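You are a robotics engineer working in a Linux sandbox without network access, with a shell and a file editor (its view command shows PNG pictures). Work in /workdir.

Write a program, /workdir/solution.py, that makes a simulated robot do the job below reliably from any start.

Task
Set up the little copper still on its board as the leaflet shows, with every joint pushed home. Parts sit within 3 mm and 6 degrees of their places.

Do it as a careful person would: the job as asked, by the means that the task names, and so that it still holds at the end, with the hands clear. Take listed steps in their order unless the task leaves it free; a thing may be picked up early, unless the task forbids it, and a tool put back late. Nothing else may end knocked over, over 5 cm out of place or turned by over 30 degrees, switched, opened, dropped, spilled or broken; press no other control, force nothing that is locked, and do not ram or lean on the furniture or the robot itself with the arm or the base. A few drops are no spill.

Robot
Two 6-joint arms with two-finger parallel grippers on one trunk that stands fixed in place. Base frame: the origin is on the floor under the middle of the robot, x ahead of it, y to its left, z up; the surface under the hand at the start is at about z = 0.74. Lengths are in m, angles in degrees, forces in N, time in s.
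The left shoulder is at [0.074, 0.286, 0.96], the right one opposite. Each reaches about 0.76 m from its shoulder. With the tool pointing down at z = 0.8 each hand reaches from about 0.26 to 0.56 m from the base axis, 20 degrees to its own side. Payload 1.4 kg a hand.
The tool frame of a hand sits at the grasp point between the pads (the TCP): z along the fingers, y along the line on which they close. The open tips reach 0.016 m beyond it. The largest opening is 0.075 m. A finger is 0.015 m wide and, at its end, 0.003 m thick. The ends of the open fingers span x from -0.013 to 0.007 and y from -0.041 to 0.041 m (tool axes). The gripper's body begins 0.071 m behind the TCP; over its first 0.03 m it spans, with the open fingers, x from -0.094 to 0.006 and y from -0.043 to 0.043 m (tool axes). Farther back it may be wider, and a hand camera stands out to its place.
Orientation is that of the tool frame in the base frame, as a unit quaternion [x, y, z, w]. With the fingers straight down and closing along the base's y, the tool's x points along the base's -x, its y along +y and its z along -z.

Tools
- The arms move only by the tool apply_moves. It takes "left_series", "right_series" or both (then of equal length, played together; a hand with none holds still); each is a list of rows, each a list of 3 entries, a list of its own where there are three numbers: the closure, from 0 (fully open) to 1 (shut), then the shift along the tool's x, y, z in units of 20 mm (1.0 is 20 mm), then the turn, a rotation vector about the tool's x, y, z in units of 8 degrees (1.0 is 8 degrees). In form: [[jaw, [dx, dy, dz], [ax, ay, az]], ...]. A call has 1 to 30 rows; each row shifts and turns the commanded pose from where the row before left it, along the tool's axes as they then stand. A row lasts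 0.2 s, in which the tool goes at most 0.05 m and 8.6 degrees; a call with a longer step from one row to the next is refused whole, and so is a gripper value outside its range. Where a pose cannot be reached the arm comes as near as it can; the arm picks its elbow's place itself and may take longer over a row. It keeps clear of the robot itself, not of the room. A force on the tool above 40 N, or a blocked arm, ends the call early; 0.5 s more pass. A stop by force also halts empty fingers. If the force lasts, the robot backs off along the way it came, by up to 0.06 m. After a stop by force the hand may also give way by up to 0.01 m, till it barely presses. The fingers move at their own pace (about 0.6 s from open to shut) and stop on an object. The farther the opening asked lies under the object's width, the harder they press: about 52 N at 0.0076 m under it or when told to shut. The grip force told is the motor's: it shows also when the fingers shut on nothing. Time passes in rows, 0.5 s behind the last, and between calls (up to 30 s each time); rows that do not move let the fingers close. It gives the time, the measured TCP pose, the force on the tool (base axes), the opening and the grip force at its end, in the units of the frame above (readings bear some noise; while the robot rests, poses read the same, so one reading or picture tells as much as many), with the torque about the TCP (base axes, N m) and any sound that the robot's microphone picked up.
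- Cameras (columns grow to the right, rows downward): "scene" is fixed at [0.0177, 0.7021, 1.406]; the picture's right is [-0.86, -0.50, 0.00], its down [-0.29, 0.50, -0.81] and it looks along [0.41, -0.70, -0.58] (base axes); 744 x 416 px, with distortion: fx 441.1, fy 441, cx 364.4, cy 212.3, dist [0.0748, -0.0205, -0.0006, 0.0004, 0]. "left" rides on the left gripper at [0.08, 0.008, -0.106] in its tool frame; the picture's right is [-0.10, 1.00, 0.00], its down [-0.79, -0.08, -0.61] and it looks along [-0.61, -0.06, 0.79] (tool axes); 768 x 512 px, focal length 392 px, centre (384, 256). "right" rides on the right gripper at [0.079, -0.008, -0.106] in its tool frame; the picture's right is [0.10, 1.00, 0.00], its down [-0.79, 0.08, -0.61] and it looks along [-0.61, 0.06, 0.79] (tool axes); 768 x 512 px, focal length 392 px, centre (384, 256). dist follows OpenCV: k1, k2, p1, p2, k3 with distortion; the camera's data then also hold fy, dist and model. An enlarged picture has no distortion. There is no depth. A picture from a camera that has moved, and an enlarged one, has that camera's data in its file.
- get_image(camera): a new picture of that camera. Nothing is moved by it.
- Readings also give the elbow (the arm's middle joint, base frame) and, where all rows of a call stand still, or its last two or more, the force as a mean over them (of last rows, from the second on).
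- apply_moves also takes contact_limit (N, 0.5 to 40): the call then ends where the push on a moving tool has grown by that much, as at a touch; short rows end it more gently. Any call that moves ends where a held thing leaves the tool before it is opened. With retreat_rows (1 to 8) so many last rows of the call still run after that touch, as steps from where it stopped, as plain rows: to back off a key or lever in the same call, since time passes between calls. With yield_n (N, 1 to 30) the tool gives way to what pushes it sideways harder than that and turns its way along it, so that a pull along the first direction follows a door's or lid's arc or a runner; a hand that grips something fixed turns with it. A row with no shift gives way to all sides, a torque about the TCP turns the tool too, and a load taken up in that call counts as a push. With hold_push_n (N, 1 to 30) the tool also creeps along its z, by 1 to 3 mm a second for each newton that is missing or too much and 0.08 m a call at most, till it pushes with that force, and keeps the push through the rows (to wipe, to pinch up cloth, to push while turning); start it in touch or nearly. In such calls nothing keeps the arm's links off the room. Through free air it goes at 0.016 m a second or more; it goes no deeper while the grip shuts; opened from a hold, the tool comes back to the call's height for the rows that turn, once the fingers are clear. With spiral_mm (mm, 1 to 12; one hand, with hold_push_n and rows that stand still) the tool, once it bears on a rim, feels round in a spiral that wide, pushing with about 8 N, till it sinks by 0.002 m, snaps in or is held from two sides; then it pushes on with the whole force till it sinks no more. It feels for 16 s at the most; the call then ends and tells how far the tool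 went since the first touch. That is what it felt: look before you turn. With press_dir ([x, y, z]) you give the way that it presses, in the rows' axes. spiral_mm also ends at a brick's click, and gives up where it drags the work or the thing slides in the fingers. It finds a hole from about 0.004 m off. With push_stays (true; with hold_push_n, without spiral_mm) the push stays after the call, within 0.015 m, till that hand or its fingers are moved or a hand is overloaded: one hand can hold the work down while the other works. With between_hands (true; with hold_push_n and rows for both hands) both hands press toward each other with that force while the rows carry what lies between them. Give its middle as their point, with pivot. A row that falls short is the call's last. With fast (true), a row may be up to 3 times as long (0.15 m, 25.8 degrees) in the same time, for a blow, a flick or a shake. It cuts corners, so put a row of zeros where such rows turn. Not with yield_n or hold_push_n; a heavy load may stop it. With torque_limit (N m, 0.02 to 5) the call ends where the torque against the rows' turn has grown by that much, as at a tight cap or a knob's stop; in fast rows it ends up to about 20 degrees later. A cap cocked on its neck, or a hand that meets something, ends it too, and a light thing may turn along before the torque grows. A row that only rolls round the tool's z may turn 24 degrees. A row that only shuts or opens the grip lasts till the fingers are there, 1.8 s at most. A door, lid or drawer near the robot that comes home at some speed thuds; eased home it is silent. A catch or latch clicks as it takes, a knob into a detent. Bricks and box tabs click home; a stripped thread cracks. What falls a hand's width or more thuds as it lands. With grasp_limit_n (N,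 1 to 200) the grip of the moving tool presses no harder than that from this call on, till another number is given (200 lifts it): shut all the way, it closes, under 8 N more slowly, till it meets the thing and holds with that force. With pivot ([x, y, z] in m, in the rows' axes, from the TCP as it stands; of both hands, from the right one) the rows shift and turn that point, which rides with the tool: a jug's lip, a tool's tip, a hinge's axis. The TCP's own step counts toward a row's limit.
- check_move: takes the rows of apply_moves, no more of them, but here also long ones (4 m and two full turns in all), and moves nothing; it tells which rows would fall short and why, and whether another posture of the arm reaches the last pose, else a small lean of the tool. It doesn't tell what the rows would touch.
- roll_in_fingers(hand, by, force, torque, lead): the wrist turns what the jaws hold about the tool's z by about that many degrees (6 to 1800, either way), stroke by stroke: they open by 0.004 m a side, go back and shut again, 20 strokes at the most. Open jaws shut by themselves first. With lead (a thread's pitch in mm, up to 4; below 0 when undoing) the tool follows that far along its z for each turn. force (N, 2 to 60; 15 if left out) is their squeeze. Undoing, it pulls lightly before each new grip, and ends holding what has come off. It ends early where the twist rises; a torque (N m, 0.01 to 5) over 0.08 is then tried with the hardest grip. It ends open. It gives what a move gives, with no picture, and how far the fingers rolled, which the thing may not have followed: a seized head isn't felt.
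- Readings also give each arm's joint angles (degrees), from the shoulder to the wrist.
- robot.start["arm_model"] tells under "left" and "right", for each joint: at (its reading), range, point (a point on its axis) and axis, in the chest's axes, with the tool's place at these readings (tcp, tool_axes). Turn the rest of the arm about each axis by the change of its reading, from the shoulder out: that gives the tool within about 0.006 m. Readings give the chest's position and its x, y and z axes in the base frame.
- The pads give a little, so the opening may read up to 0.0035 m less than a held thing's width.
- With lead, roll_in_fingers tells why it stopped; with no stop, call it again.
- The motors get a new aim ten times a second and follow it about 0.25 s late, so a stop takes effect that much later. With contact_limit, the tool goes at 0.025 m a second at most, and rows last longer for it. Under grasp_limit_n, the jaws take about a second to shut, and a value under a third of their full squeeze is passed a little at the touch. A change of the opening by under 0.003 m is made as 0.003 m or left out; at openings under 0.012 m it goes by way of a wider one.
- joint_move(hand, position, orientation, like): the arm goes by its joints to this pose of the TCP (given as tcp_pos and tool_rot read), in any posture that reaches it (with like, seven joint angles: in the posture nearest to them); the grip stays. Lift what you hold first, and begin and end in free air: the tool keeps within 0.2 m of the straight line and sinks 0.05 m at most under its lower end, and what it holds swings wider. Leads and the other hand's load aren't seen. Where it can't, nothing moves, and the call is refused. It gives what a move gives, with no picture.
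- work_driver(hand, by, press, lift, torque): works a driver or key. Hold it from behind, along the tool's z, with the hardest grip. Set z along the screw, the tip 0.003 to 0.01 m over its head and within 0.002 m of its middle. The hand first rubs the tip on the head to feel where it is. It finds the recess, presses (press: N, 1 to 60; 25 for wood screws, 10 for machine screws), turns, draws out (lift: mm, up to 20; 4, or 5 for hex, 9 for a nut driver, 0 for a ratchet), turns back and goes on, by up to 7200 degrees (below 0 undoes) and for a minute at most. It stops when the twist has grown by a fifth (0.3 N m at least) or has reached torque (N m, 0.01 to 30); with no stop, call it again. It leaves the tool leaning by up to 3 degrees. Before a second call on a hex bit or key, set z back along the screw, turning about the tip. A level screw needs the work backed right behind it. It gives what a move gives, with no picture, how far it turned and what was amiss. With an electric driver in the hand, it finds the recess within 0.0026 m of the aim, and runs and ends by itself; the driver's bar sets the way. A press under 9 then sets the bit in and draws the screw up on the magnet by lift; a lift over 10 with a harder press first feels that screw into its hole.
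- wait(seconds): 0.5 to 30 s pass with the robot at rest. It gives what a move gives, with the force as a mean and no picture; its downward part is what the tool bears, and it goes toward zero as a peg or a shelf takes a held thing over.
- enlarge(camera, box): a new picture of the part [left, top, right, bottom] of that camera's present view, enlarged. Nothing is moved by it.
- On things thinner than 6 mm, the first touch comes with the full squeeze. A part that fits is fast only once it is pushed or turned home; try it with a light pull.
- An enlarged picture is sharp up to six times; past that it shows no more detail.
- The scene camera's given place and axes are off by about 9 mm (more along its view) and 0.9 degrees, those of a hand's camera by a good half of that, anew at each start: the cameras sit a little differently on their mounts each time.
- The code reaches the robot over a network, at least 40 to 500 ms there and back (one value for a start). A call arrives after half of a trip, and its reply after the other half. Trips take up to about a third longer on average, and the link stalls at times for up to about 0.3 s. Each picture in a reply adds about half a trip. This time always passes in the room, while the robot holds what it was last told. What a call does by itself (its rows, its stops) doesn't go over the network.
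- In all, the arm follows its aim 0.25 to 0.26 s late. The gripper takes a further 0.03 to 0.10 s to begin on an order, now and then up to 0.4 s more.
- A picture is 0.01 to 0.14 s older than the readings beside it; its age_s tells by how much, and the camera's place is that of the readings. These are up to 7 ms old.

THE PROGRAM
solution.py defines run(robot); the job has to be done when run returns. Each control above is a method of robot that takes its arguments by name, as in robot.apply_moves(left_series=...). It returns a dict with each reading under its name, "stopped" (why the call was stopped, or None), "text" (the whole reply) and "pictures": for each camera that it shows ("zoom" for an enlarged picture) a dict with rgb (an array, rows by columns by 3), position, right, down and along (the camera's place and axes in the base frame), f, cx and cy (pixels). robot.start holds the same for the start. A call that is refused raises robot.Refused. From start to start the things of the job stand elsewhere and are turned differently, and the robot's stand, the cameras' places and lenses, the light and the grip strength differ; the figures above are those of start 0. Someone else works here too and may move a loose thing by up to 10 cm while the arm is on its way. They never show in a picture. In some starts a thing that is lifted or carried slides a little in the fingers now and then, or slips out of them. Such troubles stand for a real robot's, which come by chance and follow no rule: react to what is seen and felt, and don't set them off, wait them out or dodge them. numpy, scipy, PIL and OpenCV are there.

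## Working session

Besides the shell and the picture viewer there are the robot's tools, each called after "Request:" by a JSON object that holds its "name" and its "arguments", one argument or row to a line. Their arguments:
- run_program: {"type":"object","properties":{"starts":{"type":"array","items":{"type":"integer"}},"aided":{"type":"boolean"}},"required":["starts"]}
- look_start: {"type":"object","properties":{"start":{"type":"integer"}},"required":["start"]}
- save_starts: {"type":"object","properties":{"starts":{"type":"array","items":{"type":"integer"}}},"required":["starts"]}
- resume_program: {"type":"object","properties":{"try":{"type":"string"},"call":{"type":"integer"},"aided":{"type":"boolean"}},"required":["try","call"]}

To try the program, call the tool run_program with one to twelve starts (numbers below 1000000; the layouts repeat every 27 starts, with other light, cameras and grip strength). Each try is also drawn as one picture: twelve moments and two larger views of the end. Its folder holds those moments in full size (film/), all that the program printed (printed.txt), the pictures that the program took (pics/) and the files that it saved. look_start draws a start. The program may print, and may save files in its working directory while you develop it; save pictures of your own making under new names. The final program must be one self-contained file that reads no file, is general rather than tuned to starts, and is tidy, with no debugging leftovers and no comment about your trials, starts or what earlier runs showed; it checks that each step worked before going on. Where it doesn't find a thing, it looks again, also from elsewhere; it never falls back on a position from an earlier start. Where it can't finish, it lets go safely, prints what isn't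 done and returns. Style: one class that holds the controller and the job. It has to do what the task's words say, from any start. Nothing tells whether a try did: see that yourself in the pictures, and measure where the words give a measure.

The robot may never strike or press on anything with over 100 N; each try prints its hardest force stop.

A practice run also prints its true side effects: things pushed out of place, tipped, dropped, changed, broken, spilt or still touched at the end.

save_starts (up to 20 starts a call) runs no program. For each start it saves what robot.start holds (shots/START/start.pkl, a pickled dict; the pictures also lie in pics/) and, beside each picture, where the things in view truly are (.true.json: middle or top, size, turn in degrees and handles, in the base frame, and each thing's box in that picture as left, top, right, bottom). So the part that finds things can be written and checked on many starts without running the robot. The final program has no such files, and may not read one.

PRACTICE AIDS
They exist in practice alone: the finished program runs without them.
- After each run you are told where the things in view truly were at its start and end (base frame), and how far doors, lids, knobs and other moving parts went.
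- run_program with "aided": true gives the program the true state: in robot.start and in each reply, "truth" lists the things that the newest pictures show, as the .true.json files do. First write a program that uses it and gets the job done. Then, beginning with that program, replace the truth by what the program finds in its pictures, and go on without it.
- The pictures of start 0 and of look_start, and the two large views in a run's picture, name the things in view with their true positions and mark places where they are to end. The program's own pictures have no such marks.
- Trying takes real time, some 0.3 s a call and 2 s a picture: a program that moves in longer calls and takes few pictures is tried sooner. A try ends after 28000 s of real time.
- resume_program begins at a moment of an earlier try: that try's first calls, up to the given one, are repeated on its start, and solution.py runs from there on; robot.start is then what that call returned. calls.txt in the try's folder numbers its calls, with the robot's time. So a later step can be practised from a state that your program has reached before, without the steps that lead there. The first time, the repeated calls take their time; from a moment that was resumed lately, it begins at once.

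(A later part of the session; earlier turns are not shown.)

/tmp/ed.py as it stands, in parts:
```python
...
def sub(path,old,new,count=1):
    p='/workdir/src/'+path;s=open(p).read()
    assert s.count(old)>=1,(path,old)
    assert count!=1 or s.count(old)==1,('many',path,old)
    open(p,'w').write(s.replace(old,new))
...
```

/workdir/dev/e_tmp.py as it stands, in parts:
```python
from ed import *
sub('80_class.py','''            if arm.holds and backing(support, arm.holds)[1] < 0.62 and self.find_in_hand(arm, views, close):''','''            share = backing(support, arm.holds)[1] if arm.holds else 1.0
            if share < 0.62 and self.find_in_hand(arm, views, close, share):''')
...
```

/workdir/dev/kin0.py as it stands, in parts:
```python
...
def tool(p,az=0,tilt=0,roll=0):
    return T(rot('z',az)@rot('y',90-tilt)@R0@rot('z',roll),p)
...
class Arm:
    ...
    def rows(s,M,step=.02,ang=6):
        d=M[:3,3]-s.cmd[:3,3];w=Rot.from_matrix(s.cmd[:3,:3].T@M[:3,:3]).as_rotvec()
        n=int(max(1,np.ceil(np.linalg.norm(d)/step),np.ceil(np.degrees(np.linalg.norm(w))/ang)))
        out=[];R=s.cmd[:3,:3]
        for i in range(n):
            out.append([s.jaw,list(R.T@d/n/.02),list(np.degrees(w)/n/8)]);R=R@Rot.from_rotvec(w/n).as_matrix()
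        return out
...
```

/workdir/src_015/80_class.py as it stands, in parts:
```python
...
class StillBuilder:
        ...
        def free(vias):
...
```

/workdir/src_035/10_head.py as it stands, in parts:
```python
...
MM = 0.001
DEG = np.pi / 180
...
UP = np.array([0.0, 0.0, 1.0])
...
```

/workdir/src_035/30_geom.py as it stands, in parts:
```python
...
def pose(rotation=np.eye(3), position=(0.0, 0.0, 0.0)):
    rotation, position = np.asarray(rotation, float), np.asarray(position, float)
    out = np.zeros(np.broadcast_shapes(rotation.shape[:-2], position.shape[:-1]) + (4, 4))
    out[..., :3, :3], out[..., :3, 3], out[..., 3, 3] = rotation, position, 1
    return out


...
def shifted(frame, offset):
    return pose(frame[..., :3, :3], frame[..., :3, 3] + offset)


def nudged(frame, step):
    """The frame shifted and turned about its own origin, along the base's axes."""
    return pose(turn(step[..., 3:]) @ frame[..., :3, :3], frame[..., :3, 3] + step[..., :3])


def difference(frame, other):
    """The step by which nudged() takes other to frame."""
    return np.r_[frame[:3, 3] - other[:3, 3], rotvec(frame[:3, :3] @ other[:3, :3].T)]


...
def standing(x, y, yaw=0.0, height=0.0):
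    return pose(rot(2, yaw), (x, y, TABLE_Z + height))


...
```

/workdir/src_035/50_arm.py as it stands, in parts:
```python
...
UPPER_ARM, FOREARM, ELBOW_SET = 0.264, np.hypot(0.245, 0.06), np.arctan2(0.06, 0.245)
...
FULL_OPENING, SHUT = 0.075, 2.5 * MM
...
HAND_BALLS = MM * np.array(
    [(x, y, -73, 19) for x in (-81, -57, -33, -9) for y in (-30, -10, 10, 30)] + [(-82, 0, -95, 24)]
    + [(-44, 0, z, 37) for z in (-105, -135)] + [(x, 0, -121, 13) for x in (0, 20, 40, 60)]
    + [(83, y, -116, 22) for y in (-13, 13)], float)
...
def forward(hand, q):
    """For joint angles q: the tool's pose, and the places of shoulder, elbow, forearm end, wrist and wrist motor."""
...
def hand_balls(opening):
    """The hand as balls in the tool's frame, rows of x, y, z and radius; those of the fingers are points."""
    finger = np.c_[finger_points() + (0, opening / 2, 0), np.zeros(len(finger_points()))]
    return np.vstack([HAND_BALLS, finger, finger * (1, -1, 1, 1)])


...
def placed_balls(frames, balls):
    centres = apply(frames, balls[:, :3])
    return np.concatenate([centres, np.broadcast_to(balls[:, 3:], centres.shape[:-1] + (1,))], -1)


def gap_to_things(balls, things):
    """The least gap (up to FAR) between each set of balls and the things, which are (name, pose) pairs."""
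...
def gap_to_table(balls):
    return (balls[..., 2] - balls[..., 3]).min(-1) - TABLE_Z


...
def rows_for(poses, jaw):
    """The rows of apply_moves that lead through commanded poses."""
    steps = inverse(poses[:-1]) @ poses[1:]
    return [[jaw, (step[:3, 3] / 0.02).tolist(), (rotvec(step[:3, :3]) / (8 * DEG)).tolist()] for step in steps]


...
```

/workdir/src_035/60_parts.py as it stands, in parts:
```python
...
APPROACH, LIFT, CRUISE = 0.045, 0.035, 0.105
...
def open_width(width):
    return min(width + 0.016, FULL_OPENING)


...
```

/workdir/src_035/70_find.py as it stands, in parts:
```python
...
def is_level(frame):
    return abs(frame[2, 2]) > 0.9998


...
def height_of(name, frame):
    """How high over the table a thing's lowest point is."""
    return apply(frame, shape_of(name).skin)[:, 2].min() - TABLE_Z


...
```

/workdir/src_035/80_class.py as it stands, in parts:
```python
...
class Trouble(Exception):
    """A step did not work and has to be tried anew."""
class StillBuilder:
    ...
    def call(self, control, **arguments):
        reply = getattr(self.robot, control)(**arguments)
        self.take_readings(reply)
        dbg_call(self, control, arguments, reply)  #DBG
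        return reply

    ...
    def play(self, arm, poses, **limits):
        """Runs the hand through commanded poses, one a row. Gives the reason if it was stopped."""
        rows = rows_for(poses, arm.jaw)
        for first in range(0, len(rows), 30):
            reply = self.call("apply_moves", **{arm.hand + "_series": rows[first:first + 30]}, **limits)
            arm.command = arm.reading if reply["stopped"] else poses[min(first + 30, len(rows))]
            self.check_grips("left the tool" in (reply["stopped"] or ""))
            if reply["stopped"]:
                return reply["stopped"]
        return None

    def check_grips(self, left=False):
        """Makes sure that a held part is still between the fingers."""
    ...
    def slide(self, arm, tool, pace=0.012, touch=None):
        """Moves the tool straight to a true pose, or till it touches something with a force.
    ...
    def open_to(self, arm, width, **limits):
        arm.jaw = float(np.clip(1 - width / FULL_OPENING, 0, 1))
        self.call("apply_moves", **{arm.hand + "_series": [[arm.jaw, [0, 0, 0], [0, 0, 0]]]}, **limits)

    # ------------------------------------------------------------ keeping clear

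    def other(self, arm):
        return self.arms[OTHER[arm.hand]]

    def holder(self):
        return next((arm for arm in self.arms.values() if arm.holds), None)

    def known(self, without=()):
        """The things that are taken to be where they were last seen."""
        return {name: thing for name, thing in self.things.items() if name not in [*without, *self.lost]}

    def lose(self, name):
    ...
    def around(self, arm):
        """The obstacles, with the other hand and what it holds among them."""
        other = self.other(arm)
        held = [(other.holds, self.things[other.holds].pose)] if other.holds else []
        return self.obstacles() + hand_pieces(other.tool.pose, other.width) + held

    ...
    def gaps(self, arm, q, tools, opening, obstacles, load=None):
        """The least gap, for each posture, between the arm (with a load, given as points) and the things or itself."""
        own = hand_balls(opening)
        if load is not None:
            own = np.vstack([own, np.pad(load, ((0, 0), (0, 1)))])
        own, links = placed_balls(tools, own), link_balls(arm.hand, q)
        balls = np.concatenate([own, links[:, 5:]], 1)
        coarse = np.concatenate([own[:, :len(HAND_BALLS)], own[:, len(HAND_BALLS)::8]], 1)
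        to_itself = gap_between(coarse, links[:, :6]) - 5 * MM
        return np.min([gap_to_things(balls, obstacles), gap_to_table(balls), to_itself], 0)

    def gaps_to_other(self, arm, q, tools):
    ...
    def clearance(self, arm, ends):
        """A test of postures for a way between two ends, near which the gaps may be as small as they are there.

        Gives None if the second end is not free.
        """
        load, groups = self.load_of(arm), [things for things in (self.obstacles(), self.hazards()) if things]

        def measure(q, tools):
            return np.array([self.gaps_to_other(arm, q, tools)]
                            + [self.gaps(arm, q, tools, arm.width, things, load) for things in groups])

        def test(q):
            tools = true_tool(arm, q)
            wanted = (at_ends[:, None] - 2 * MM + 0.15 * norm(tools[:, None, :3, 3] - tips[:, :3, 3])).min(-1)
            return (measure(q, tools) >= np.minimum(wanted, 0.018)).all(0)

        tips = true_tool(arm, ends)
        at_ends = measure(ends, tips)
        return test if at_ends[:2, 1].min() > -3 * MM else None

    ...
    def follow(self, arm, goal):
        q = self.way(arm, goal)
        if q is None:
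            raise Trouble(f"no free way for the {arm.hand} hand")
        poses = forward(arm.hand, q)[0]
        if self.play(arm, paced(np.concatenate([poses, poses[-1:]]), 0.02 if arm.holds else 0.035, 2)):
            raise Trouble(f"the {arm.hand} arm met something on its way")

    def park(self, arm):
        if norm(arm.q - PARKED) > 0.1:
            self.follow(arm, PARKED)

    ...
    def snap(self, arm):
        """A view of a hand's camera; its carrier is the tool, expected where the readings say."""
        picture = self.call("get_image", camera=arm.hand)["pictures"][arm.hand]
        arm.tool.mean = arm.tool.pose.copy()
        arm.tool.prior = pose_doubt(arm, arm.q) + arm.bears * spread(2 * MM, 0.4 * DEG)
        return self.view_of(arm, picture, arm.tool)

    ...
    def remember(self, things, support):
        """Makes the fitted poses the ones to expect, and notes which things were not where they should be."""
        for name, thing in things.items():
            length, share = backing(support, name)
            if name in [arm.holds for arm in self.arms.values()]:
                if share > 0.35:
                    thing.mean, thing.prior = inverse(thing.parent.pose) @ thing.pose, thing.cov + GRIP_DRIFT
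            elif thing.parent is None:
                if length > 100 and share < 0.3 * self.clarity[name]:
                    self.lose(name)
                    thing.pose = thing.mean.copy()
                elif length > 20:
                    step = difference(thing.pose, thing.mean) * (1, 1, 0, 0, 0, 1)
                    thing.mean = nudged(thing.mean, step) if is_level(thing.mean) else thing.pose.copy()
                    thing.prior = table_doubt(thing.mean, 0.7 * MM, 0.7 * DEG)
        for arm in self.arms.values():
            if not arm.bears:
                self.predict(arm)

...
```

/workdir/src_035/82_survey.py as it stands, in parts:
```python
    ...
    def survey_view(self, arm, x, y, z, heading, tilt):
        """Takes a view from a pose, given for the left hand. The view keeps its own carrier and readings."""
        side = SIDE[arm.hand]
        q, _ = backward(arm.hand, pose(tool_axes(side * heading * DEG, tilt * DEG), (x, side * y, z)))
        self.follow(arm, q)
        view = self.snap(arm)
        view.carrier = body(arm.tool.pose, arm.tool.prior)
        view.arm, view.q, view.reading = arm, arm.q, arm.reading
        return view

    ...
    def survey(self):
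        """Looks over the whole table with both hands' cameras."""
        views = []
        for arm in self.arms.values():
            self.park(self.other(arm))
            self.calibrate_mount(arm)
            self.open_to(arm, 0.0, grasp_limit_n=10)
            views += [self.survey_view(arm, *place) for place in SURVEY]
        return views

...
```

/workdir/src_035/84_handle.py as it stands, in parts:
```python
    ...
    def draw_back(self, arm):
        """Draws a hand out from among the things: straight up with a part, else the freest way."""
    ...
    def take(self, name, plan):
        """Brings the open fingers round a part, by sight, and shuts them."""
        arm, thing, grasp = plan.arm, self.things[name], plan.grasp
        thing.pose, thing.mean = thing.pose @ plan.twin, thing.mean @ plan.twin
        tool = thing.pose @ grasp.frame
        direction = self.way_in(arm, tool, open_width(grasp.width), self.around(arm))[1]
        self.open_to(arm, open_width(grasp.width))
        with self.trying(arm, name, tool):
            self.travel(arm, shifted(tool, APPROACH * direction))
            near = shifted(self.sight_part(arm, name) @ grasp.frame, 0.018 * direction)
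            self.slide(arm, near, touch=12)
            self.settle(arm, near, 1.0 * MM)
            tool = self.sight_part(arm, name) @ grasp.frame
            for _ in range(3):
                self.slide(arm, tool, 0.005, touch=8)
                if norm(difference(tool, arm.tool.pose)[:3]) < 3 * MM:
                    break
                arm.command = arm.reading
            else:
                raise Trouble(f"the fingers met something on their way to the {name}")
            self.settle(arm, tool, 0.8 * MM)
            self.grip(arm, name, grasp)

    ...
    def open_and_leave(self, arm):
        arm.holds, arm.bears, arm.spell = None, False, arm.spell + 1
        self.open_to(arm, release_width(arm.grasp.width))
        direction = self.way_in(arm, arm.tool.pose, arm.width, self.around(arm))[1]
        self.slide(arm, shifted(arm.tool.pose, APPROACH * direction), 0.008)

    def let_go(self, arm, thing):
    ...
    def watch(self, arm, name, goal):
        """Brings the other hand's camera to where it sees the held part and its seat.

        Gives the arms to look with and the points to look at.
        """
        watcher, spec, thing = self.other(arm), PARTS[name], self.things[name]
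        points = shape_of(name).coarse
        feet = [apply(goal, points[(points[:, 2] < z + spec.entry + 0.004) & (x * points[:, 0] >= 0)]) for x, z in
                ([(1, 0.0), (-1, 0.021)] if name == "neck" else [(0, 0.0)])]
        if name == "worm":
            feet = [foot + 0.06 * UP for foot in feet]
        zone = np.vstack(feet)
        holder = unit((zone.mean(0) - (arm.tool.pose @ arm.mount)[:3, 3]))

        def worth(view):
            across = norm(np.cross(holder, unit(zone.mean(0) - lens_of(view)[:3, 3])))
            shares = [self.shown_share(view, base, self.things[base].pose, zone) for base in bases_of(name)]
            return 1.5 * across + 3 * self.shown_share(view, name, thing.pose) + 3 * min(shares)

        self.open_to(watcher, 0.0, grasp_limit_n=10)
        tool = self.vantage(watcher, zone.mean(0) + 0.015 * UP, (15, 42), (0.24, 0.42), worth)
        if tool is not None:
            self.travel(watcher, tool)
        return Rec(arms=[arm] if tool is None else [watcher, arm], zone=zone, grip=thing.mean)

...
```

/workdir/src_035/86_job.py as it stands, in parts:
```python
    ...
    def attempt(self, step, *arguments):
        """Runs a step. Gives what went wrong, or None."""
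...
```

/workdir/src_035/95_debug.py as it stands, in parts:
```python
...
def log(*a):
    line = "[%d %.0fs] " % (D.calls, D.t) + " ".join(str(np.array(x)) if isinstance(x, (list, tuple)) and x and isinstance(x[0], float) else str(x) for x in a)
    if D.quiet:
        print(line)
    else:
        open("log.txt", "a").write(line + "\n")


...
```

```bash
cd /workdir/dev && cp -r ../src ../src_035b && python3 - <<'EOF'
from ed import *
sub('80_class.py','''        rows = rows_for(poses, arm.jaw)
        for first in range(0, len(rows), 30):
            reply = self.call("apply_moves", **{arm.hand + "_series": rows[first:first + 30]}, **limits)
            arm.command = arm.reading if reply["stopped"] else poses[min(first + 30, len(rows))]
            self.check_grips("left the tool" in (reply["stopped"] or ""))
            if reply["stopped"]:
                return reply["stopped"]
        return None
''','''        rows = rows_for(poses, arm.jaw)
        for first in range(0, len(rows), 30):
            reply = self.call("apply_moves", **{arm.hand + "_series": rows[first:first + 30]}, **limits)
            stop = reply["stopped"] or "out of reach" * ("hand out of reach" in reply["text"])
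            arm.command = arm.reading if stop else poses[min(first + 30, len(rows))]
            self.check_grips("left the tool" in stop)
            if stop:
                return stop
        return None
''')
sub('80_class.py','''        self.call("apply_moves", **{arm.hand + "_series": [[arm.jaw, [0, 0, 0], [0, 0, 0]]]}, **limits)
''','''        self.call("apply_moves", **{arm.hand + "_series": [[arm.jaw, [0, 0, 0], [0, 0, 0]]]}, **limits)

    def set_empty(self, arm, width):
        """Sets the fingers of an empty hand to a width, in a place where they catch nothing as they go there."""
        before = arm.width
        swept = np.vstack([hand_balls(opening)[len(HAND_BALLS):] for opening in np.linspace(before, width, 12)])
        if gap_to_things(placed_balls(arm.tool.pose, swept), self.around(arm)) < 3 * MM:
            log("fingers not clear", arm.hand)  #DBG
            self.park(arm)
        self.open_to(arm, width, grasp_limit_n=10)
        if arm.width > 1.15 * width + SHUT:
            self.open_to(arm, max(before, open_width(arm.width)))
            raise Trouble(f"something is between the fingers of the {arm.hand} hand")
''')
sub('80_class.py','''        """The least gap, for each posture, between the arm (with a load, given as points) and the things or itself."""
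''','''        """The least gap, for each posture, between the arm (with a load, given as points) and the things or itself.

        The robot keeps its hands off its platform by its own readings, so that gap counts as well.
        """
''')
sub('80_class.py','''        return np.min([gap_to_things(balls, obstacles), gap_to_table(balls), to_itself], 0)
''','''        as_read = gap_to_things(placed_balls(forward(arm.hand, q)[0], HAND_BALLS), [("platform", standing(0, 0))])
        return np.min([gap_to_things(balls, obstacles), gap_to_table(balls), to_itself, as_read], 0)
''')
sub('80_class.py','''        Gives None if the second end is not free.
''','''        The elbow has to stay bent, or its friction reads as a strong push. Gives None if the second end is not free.
''')
sub('80_class.py','''            return (measure(q, tools) >= np.minimum(wanted, 0.018)).all(0)
''','''            bent = q[:, 2] > min(ELBOW_SET + 25 * DEG, ends[:, 2].min() - 2 * DEG)
            return bent & (measure(q, tools) >= np.minimum(wanted, 0.018)).all(0)
''')
sub('80_class.py','''                    thing.mean = nudged(thing.mean, step) if is_level(thing.mean) else thing.pose.copy()
''','''                    if not is_level(thing.mean):
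                        thing.pose = shifted(thing.pose, max(-height_of(name, thing.pose), 0) * UP)
                    thing.mean = nudged(thing.mean, step) if is_level(thing.mean) else thing.pose.copy()
''')
sub('82_survey.py','''            self.open_to(arm, 0.0, grasp_limit_n=10)
            views''','''            self.set_empty(arm, 0.0)
            views''')
sub('82_survey.py','''        self.open_to(arm, 0.0, grasp_limit_n=10)
''','''        self.set_empty(arm, 0.0)
''')
sub('84_handle.py','''        self.open_to(arm, open_width(grasp.width))
        with self.trying''','''        self.set_empty(arm, open_width(grasp.width))
        with self.trying''')
sub('84_handle.py','''        self.open_to(watcher, 0.0, grasp_limit_n=10)
''','''        self.set_empty(watcher, 0.0)
''')
sub('84_handle.py','''        self.slide(arm, shifted(arm.tool.pose, APPROACH * direction), 0.008)
''','''        if self.slide(arm, shifted(arm.tool.pose, APPROACH * direction), 0.008):
            self.draw_back(arm)
''')
sub('86_job.py','''            self.open_to(arm, 0.0, grasp_limit_n=10)
''','''            self.set_empty(arm, 0.0)
''')
EOF
grep -n "def remember" -A 22 ../src/80_class.py; grep -n "def placed_balls" -A4 ../src/50_arm.py; grep -n "def apply" -A4 ../src/30_geom.py; grep -n "resume at" ../runs/035_start4029/log.txt ../runs/035_start4021/log.txt | head
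```

```text
320:    def remember(self, things, support):
321-        """Makes the fitted poses the ones to expect, and notes which things were not where they should be."""
322-        for name, thing in things.items():
323-            length, share = backing(support, name)
324-            if name in [arm.holds for arm in self.arms.values()]:
325-                if share > 0.35:
326-                    thing.mean, thing.prior = inverse(thing.parent.pose) @ thing.pose, thing.cov + GRIP_DRIFT
327-            elif thing.parent is None:
328-                if length > 100 and share < 0.3 * self.clarity[name]:
329-                    self.lose(name)
330-                    thing.pose = thing.mean.copy()
331-                elif length > 20:
332-                    step = difference(thing.pose, thing.mean) * (1, 1, 0, 0, 0, 1)
333-                    if not is_level(thing.mean):
334-                        thing.pose = shifted(thing.pose, max(-height_of(name, thing.pose), 0) * UP)
335-                    thing.mean = nudged(thing.mean, step) if is_level(thing.mean) else thing.pose.copy()
336-                    thing.prior = table_doubt(thing.mean, 0.7 * MM, 0.7 * DEG)
337-        for arm in self.arms.values():
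338-            if not arm.bears:
339-                self.predict(arm)
340-
341-    def find_in_hand(self, arm, views, close, share):
342-        """Searches for a part that may have slid or turned between the pads. Gives whether a pose fits better."""
188:def placed_balls(frames, balls):
189-    centres = apply(frames, balls[:, :3])
190-    return np.concatenate([centres, np.broadcast_to(balls[:, 3:], centres.shape[:-1] + (1,))], -1)
191-
192-
49:def apply(frame, points):
50-    return points @ np.swapaxes(frame[..., :3, :3], -1, -2) + frame[..., None, :3, 3]
51-
52-
53-def shifted(frame, offset):
../runs/035_start4029/log.txt:14:[50 98s] ===== cup (resume at call 50)
../runs/035_start4029/log.txt:59:[115 215s] ===== burner (resume at call 115)
../runs/035_start4029/log.txt:97:[173 307s] ===== stand (resume at call 173)
../runs/035_start4029/log.txt:137:[227 386s] ===== furnace (resume at call 227)
../runs/035_start4029/log.txt:437:[556 1074s] ===== tub (resume at call 556)
../runs/035_start4021/log.txt:14:[50 114s] ===== cup (resume at call 50)
../runs/035_start4021/log.txt:54:[105 234s] ===== burner (resume at call 105)
../runs/035_start4021/log.txt:141:[222 475s] ===== stand (resume at call 222)
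../runs/035_start4021/log.txt:206:[315 652s] ===== furnace (resume at call 315)
../runs/035_start4021/log.txt:249:[378 759s] ===== tub (resume at call 378)
```

```bash
cd /workdir/dev && python3 - <<'EOF'
from ed import *
sub('80_class.py','''                    step = difference(thing.pose, thing.mean) * (1, 1, 0, 0, 0, 1)
                    if not is_level(thing.mean):
                        thing.pose = shifted(thing.pose, max(-height_of(name, thing.pose), 0) * UP)
                    thing.mean = nudged(thing.mean, step) if is_level(thing.mean) else thing.pose.copy()
''','''                    if is_level(thing.mean):
                        thing.mean = nudged(thing.mean, difference(thing.pose, thing.mean) * (1, 1, 0, 0, 0, 1))
                    else:
                        thing.pose = shifted(thing.pose, max(-height_of(name, thing.pose), 0) * UP)
                        thing.mean = thing.pose.copy()
''')
sub('80_class.py','''reply["stopped"] or "out of reach" * ("hand out of reach" in reply["text"])''','''reply["stopped"] or ("out of reach" if "hand out of reach" in reply["text"] else "")''')
sub('82_survey.py','''        self.follow(arm, q)
        view = self.snap(arm)''','''        self.attempt(self.follow, arm, q)
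        view = self.snap(arm)''')
EOF
python3 build.py ../runs/035_start4029/state_furnace.pkl && python3 lint.py; cat build.py | head -50; sed -n '/def dbg_resume/,/^def dbg_[a-z]*(/p' ../src/95_debug.py | head -30
```

```text
unused def __init__
unread attrs {None}
dbg []
2573 lines; >130: 0 >120: 0 max 120
import glob,sys,re
def source(debug=True,extra=None,upto='99'):
    out=''
    for f in sorted(glob.glob('/workdir/src/*.py')):
        if f.split('/')[-1][:2]<=upto: out+=open(f).read()
    if not debug:
        out=re.sub(r'(?ms)^[ ]*#DBG<\n.*?#DBG>\n','',out)
        out=''.join(l for l in out.splitlines(True) if not l.rstrip().endswith('#DBG'))
    if extra: out+='\n'+open(extra).read()
    return out
def load(upto='99',extra=None):
    import importlib.util
    import os
    p=f'/tmp/sol_{os.getpid()}.py';open(p,'w').write(source(True,extra,upto))
    sp=importlib.util.spec_from_file_location('sol',p);m=importlib.util.module_from_spec(sp);sp.loader.exec_module(m);return m
if __name__=='__main__':
    a=sys.argv[1:]
    text=source('final' not in a,next((x for x in a if x.endswith('.py')),None))
    for x in a:
        if x.endswith('.pkl'):
            import base64,zlib
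            text+='\nRESUME=%r\n'%base64.b64encode(zlib.compress(open(x,'rb').read()))
    open('/workdir/solution.py','w').write(text)
def dbg_resume(B):
    if "RESUME" not in globals():
        return False
    import base64, zlib
    state, D.truth, D.calls, D.looks = pickle.loads(zlib.decompress(base64.b64decode(RESUME)))
    vars(B).update(state)
    return True


def dbg_run(B):
```

Request:
{"name": "resume_program", "arguments": {
  "try": "035_start4029",
  "call": 227,
  "aided": true
}}

```text
start 4029: the program ran to its end; ended at 1322 s after 581 calls; force stops 0; side effects: none; picture: runs/036_start4029/film.png
truly, at the start (base frame, m): still board middle [0.397, 0.16, 0.754], turned -172.0 degrees; spirit burner middle [0.512, 0.47, 0.758], turned 137.0 degrees; iron furnace middle [0.337, 0.345, 0.766], turned 0.0 degrees; copper boiler middle [0.533, 0.335, 0.778], turned -81.0 degrees; herb sieve middle [0.61, 0.517, 0.756], turned 75.0 degrees; copper dome middle [0.483, 0.586, 0.77], turned -57.0 degrees; tasting cup middle [0.507, -0.361, 0.761], turned -134.0 degrees; tub stand middle [0.613, 0.069, 0.772], turned -50.0 degrees; cooling tub middle [0.551, -0.059, 0.778], turned -87.0 degrees; copper worm middle [0.322, -0.175, 0.781], turned -55.0 degrees; swan neck middle [0.494, -0.182, 0.782], turned 175.0 degrees; thermometer middle [0.741, -0.068, 0.752], turned -163.0 degrees; thermometer holder middle [0.38, -0.275, 0.749], turned -90.0 degrees; pipe holder middle [0.494, -0.182, 0.759], turned 175.0 degrees
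truly, at the end (base frame, m): still board middle [0.397, 0.16, 0.754], turned -172.0 degrees; spirit burner middle [0.462, 0.17, 0.775], turned 102.0 degrees; iron furnace middle [0.462, 0.169, 0.784], turned -31.0 degrees; copper boiler middle [0.462, 0.169, 0.838], turned -107.0 degrees; copper dome middle [0.463, 0.169, 0.898], turned -112.0 degrees; tasting cup middle [0.332, 0.151, 0.779], turned -67.0 degrees; tub stand middle [0.333, 0.151, 0.79], turned 8.0 degrees; cooling tub middle [0.333, 0.151, 0.852], turned -54.0 degrees; copper worm middle [0.333, 0.151, 0.867], turned -18.0 degrees; swan neck middle [0.397, 0.159, 0.932], turned -172.0 degrees; thermometer middle [0.441, 0.165, 0.968], turned 164.0 degrees
The still is set up.
advance the thermometer has slid in the fingers; advance the thermometer is not where it was
```

```bash
cd /workdir && grep -n "fingers not clear\|TROUBLE\|out of reach" runs/036_start4029/log.txt | cut -c1-200; head -8 runs/036_start4029/log.txt | cut -c1-200; cd dev; python3 build.py ../runs/035_start4029/state_stand.pkl
```

```text
3:[228 398s] fingers not clear left
317:[704 1106s] TROUBLE advance the thermometer has slid in the fingers
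322:[708 1122s] TROUBLE advance the thermometer is not where it was
[227 0s] ===== furnace (resume at call 227)
[227 0s] plan furnace left seat cost 0.56 grasp [ 0.  47.5 47. ] w 7 pad [-6.  0.  0.] tilt 20 q [-20.   9. 144.   5.  89.   1.] -> [ 11.  31. 105.  22.  90.   0.] goal [0.46 0.17 0.76] lean 0
[228 398s] fingers not clear left
[231 410s] sag None [-0.84 -0.98  1.04 -0.28  0.18 -0.2 ]
[232 410s] look 23 ['left'] boar:664/0.84 dome:494/0.80 boil:313/0.54 furn:1424/0.83 siev:20/0.74 burn:47/0.52
[232 410s]       left surprise [-0.7  -0.12 -0.4 ] [-0.04 -0.06  0.03] F [-0.8  0.3  1. ] w 24.5
[235 414s] look 24 ['left'] boar:478/0.88 dome:512/0.77 boil:195/0.51 furn:1388/0.80 siev:30/0.83
[235 414s]       left surprise [-0.02  0.08  0.11] [ 0.01 -0.05  0.06] F [-2.1  0.2  0.8] w 24.5
```

Request:
{"name": "resume_program", "arguments": {
  "try": "035_start4029",
  "call": 173,
  "aided": true
}}

```text
start 4029: the program ran to its end; ended at 1185 s after 585 calls; force stops 0; side effects: none; picture: runs/037_start4029/film.png
truly, at the start (base frame, m): still board middle [0.397, 0.16, 0.754], turned -172.0 degrees; spirit burner middle [0.512, 0.47, 0.758], turned 137.0 degrees; iron furnace middle [0.337, 0.345, 0.766], turned 0.0 degrees; copper boiler middle [0.533, 0.335, 0.778], turned -81.0 degrees; herb sieve middle [0.61, 0.517, 0.756], turned 75.0 degrees; copper dome middle [0.483, 0.586, 0.77], turned -57.0 degrees; tasting cup middle [0.507, -0.361, 0.761], turned -134.0 degrees; tub stand middle [0.613, 0.069, 0.772], turned -50.0 degrees; cooling tub middle [0.551, -0.059, 0.778], turned -87.0 degrees; copper worm middle [0.322, -0.175, 0.781], turned -55.0 degrees; swan neck middle [0.494, -0.182, 0.782], turned 175.0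 degrees; thermometer middle [0.741, -0.068, 0.752], turned -163.0 degrees; thermometer holder middle [0.38, -0.275, 0.749], turned -90.0 degrees; pipe holder middle [0.494, -0.182, 0.759], turned 175.0 degrees
truly, at the end (base frame, m): still board middle [0.397, 0.16, 0.754], turned -172.0 degrees; spirit burner middle [0.462, 0.17, 0.775], turned 102.0 degrees; iron furnace middle [0.462, 0.169, 0.784], turned -30.0 degrees; copper boiler middle [0.461, 0.17, 0.838], turned -101.0 degrees; copper dome middle [0.462, 0.169, 0.898], turned -114.0 degrees; tasting cup middle [0.332, 0.151, 0.779], turned -67.0 degrees; tub stand middle [0.333, 0.152, 0.79], turned 8.0 degrees; cooling tub middle [0.333, 0.152, 0.852], turned -51.0 degrees; copper worm middle [0.333, 0.152, 0.867], turned -24.0 degrees; swan neck middle [0.396, 0.16, 0.932], turned -172.0 degrees; thermometer middle [0.439, 0.167, 0.968], turned -136.0 degrees
The still is set up.
advance the thermometer has slid in the fingers
```

```bash
cd /workdir && grep -n "fingers not clear\|TROUBLE\|out of reach" runs/037_start4029/log.txt | cut -c1-200; awk '/===== thermometer/,0' runs/037_start4029/log.txt | grep -v "surprise\|sag\|look " | cut -c1-260 | head -40; grep -h "plan thermometer" runs/030_start2031/log.txt runs/020_start6/log.txt | cut -c1-200
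```

```text
345:[685 1073s] TROUBLE advance the thermometer has slid in the fingers
[663 1021s] ===== thermometer (resume at call 663)
[663 1021s] plan thermometer right seat cost 8.23 grasp [-7.  0. 20.] w 14 pad [-3.   -0.05 15.  ] tilt 67 q [ 12.  83.  51. -21.  75.  81.] -> [ 44.  27. 103. -18.  82.  84.] goal [0.44 0.17 0.96] lean 0
[676 1052s] gripped thermometer width 9.8 of 13.5 [ 0.69  0.41  0.37  5.21 -2.04 -7.1 ]
[678 1054s] in hand thermometer 0.22/219 0.70/238 0.57/235 0.57/237 0.52/230 0.56/240 0.39/213 0.34/189 0.35/199 [  2.58  -1.61  -7.    17.49 -18.25  -0.81]
[678 1054s]       grip change [ 0.1   0.13 -0.74] [ 1.03 -0.34 -0.56] sd [0.54 0.15 0.92] [0.73 4.91 0.79] TRUE(678) thermometer rel [-306.94  273.38] z [23. 59.] tilt 23 yaw -164.0 est [-305.11  274.78] lean 20.1
[678 1054s] on the pads [-3.   -0.05 15.  ] -> [ 3.92  2.15 12.71]
[678 1054s] plan thermometer right table cost 6.89 grasp [-7.  0. 20.] w 14 pad [ 3.92  2.15 12.71] tilt 67 q [ 12.  77.  55. -19.  75.  81.] -> [48. 47. 84. 30. 94.  7.] goal [0.39 0.03 0.75] lean 90
[678 1054s] way thermometer low_way 55 heights [32 22 25 28 28 28 28 24 35]
[680 1062s] in hand thermometer 0.51/244 0.51/239 0.44/221 0.42/203 0.47/155 0.57/157 0.42/200 0.37/219 0.46/235 [-0.65  0.06 -0.68  1.06 -0.73 -1.25]
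[680 1062s]       grip change [-0.07  0.06 -0.15] [ 0.31 -0.22 -0.47] sd [0.86 0.19 1.46] [0.98 4.91 1.09] TRUE(680) thermometer rel [ 31.28 114.76] z [29. 71.] tilt 92 yaw -144.0 est [ 31.52 115.32] lean 91.5
[680 1062s] way thermometer low_way 2 heights [35 35 35 35 35 35 35 35 35]
[685 1073s] TROUBLE advance the thermometer has slid in the fingers
[686 1075s] plan thermometer right seat cost 3.59 grasp [ 0.   0.  18.5] w 30 pad [-3.  0. 12.] tilt 23 q [ 48.  39. 105.  13.  80. -84.] -> [ 48.  38. 115. -75.  80.   1.] goal [0.44 0.17 0.96] lean 0
[697 1100s] gripped thermometer width 28.3 of 30.0 [ 0.1  -0.35 -0.6   2.87 -1.06 -2.98]
[699 1102s] in hand thermometer 0.54/337 0.52/333 0.54/326 0.58/320 0.53/331 0.52/339 0.52/332 0.58/324 0.52/335 [-0.27 -0.1   0.16  0.02  1.02  0.1 ]
[699 1102s]       grip change [-0.19 -0.1   0.08] [0.02 0.95 0.12] sd [0.96 0.29 1.19] [2.47 1.04 1.51] TRUE(699) thermometer rel [ 34.09 120.43] z [26. 68.] tilt 90 yaw -141.0 est [ 34.47 121.79] lean 90.2
[699 1102s] on the pads [-3.  0. 12.] -> [-3.55 -0.14 11.94]
[699 1102s] plan thermometer right seat cost 1.90 grasp [ 0.   0.  18.5] w 30 pad [-3.55 -0.14 11.94] tilt 11 q [ 48.  50.  71.  55.  79. -82.] -> [ 48.  39. 114. -76.  80.   1.] goal [0.44 0.17 0.96] lean 0
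[699 1102s] way thermometer low_way 61 heights [ 32  17  19  30  36  83 165 237 247]
[708 1120s]       grip change [-0.72  0.09  1.02] [-0.05  0.15 -0.32] sd [0.19 0.11 0.24] [2.47 0.35 0.6 ] TRUE(708) thermometer rel [-42.84  -3.07] z [252. 277.] tilt 1 yaw -136.0 est [-43.17  -2.09] lean 0.9
[708 1120s] line up thermometer h 36 miss [ 0.44 -2.41 -0.88] [0.8  0.49 0.  ]
[717 1129s]       grip change [-0.    0.03  0.01] [0.01 0.02 0.05] sd [0.18 0.09 0.23] [2.49 0.34 0.56] TRUE(717) thermometer rel [-44.41   0.18] z [251. 275.] tilt 1 yaw -136.0 est [-44.24   0.74] lean 0.4
[717 1129s] line up thermometer h 36 miss [-0.96  0.14  0.67] [-0.23 -0.03 -0.19]
[728 1140s]       grip change [-0.   -0.01  0.03] [ 0.   -0.06  0.05] sd [0.21 0.1  0.26] [2.5  0.36 0.56] TRUE(728) thermometer rel [-44.41   0.18] z [231. 256.] tilt 0 yaw -136.0 est [-44.25   0.38] lean 0.1
[728 1140s] line up thermometer h 17 miss [-1.01  0.18  1.17] [-0.17 -0.12  0.17]
[732 1148s] touch off [-1.32  0.57  0.1 ] [ 0.12 -0.21  0.21] [ 1.4 -0.1 -0.8]
[735 1152s] pressed [ 0.5  0.3 -0.9] [-0.2   0.3   0.    0.07 -0.32  0.05]
[742 1155s]       grip change [ 0.   -0.04 -0.03] [-0.02  0.09 -0.13] sd [0.29 0.14 0.36] [1.23 0.44 0.5 ] TRUE(742) thermometer rel [-42.57  -1.09] z [217. 242.] tilt 1 yaw -136.0 est [-42.54  -1.32] lean 0.7
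[742 1155s] seen off [-0.08  0.67  1.68] [ 0.87 -0.41 -0.13]
[748 1160s] on seat thermometer len 1754 0.89@0.1 0.89@0.1 0.35@10.8 0.35@10.9 0.27@12.1 [-0.    0.36  0.09 -0.54 -0.05 -0.07]
[748 1160s] released off [-0.    0.36  0.09] [-0.54 -0.05  0.08] TRUE(748) thermometer rel [-42.57  -1.09] z [216. 240.] tilt 0 yaw -136.0 est [-42.93   0.05] lean 0.7
[758 1185s] end; real 697 s, cpu 111 s
[798 1207s] plan thermometer right seat cost 8.25 grasp [-7.  0. 20.] w 14 pad [-3.   -0.05 15.  ] tilt 67 q [ 13.  80.  57. -25.  78.  84.] -> [ 43.  28. 102. -18.  76.  83.] goal [0.44 0.17 0.96] le
[815 1240s] plan thermometer right table cost 6.48 grasp [-7.  0. 20.] w 14 pad [-3.23  2.07 17.5 ] tilt 67 q [ 13.  75.  61. -23.  77.  84.] -> [22. 55. 78. 69. 85. 22.] goal [ 0.34 -0.17  0.75] lean
[824 1260s] plan thermometer right seat cost 1.29 grasp [ 0.   0.  18.5] w 30 pad [-3.  0.  9.] tilt 34 q [ 44.  55.  89.  60. 113. -40.] -> [52. 33. 76. 14. 93.  2.] goal [0.43 0.17 0.96] lean 0
[838 1281s] plan thermometer right seat cost 0.94 grasp [ 0.   0.  18.5] w 30 pad [-4.05  0.1  10.53] tilt 35 q [ 44.  50.  89.  65. 114. -39.] -> [49. 33. 78. 13. 82. -6.] goal [0.43 0.17 0.96] lean 
[644 928s] plan thermometer right seat cost 5.80 grasp [ 0.  0. 21.] w 30 pad [-3.  0. 15.] tilt 55 q [18. 92. 13. 18. 88. -1.] -> [51. 33. 75. 16. 92.  1.] goal [0.44 0.17 0.96] lean 0
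[661 958s] plan thermometer right seat cost 7.12 grasp [ 0.  0. 21.] w 30 pad [-3.  0. 15.] tilt 55 q [18. 92. 13. 18. 89. -1.] -> [51. 33. 75. 16. 92.  2.] goal [0.44 0.17 0.96] lean 0
[681 984s] plan thermometer right seat cost 2.32 grasp [ 0.  0. 21.] w 30 pad [-0.52  0.12 16.38] tilt 55 q [18. 86. 17. 21. 88. -1.] -> [51. 32. 76. 15. 92.  2.] goal [0.44 0.17 0.96] lean 0
```

```bash
cd /workdir/dev && python3 build.py && python3 lint.py && rm -rf ../src_035b && cp -r ../src ../src_038 && df -h /workdir | tail -1; du -sh /workdir/runs
```

```text
unused def __init__
unread attrs {None}
dbg []
2573 lines; >130: 0 >120: 0 max 120
/dev/vda        252G   21G   61G  26% /
20G	/workdir/runs
```

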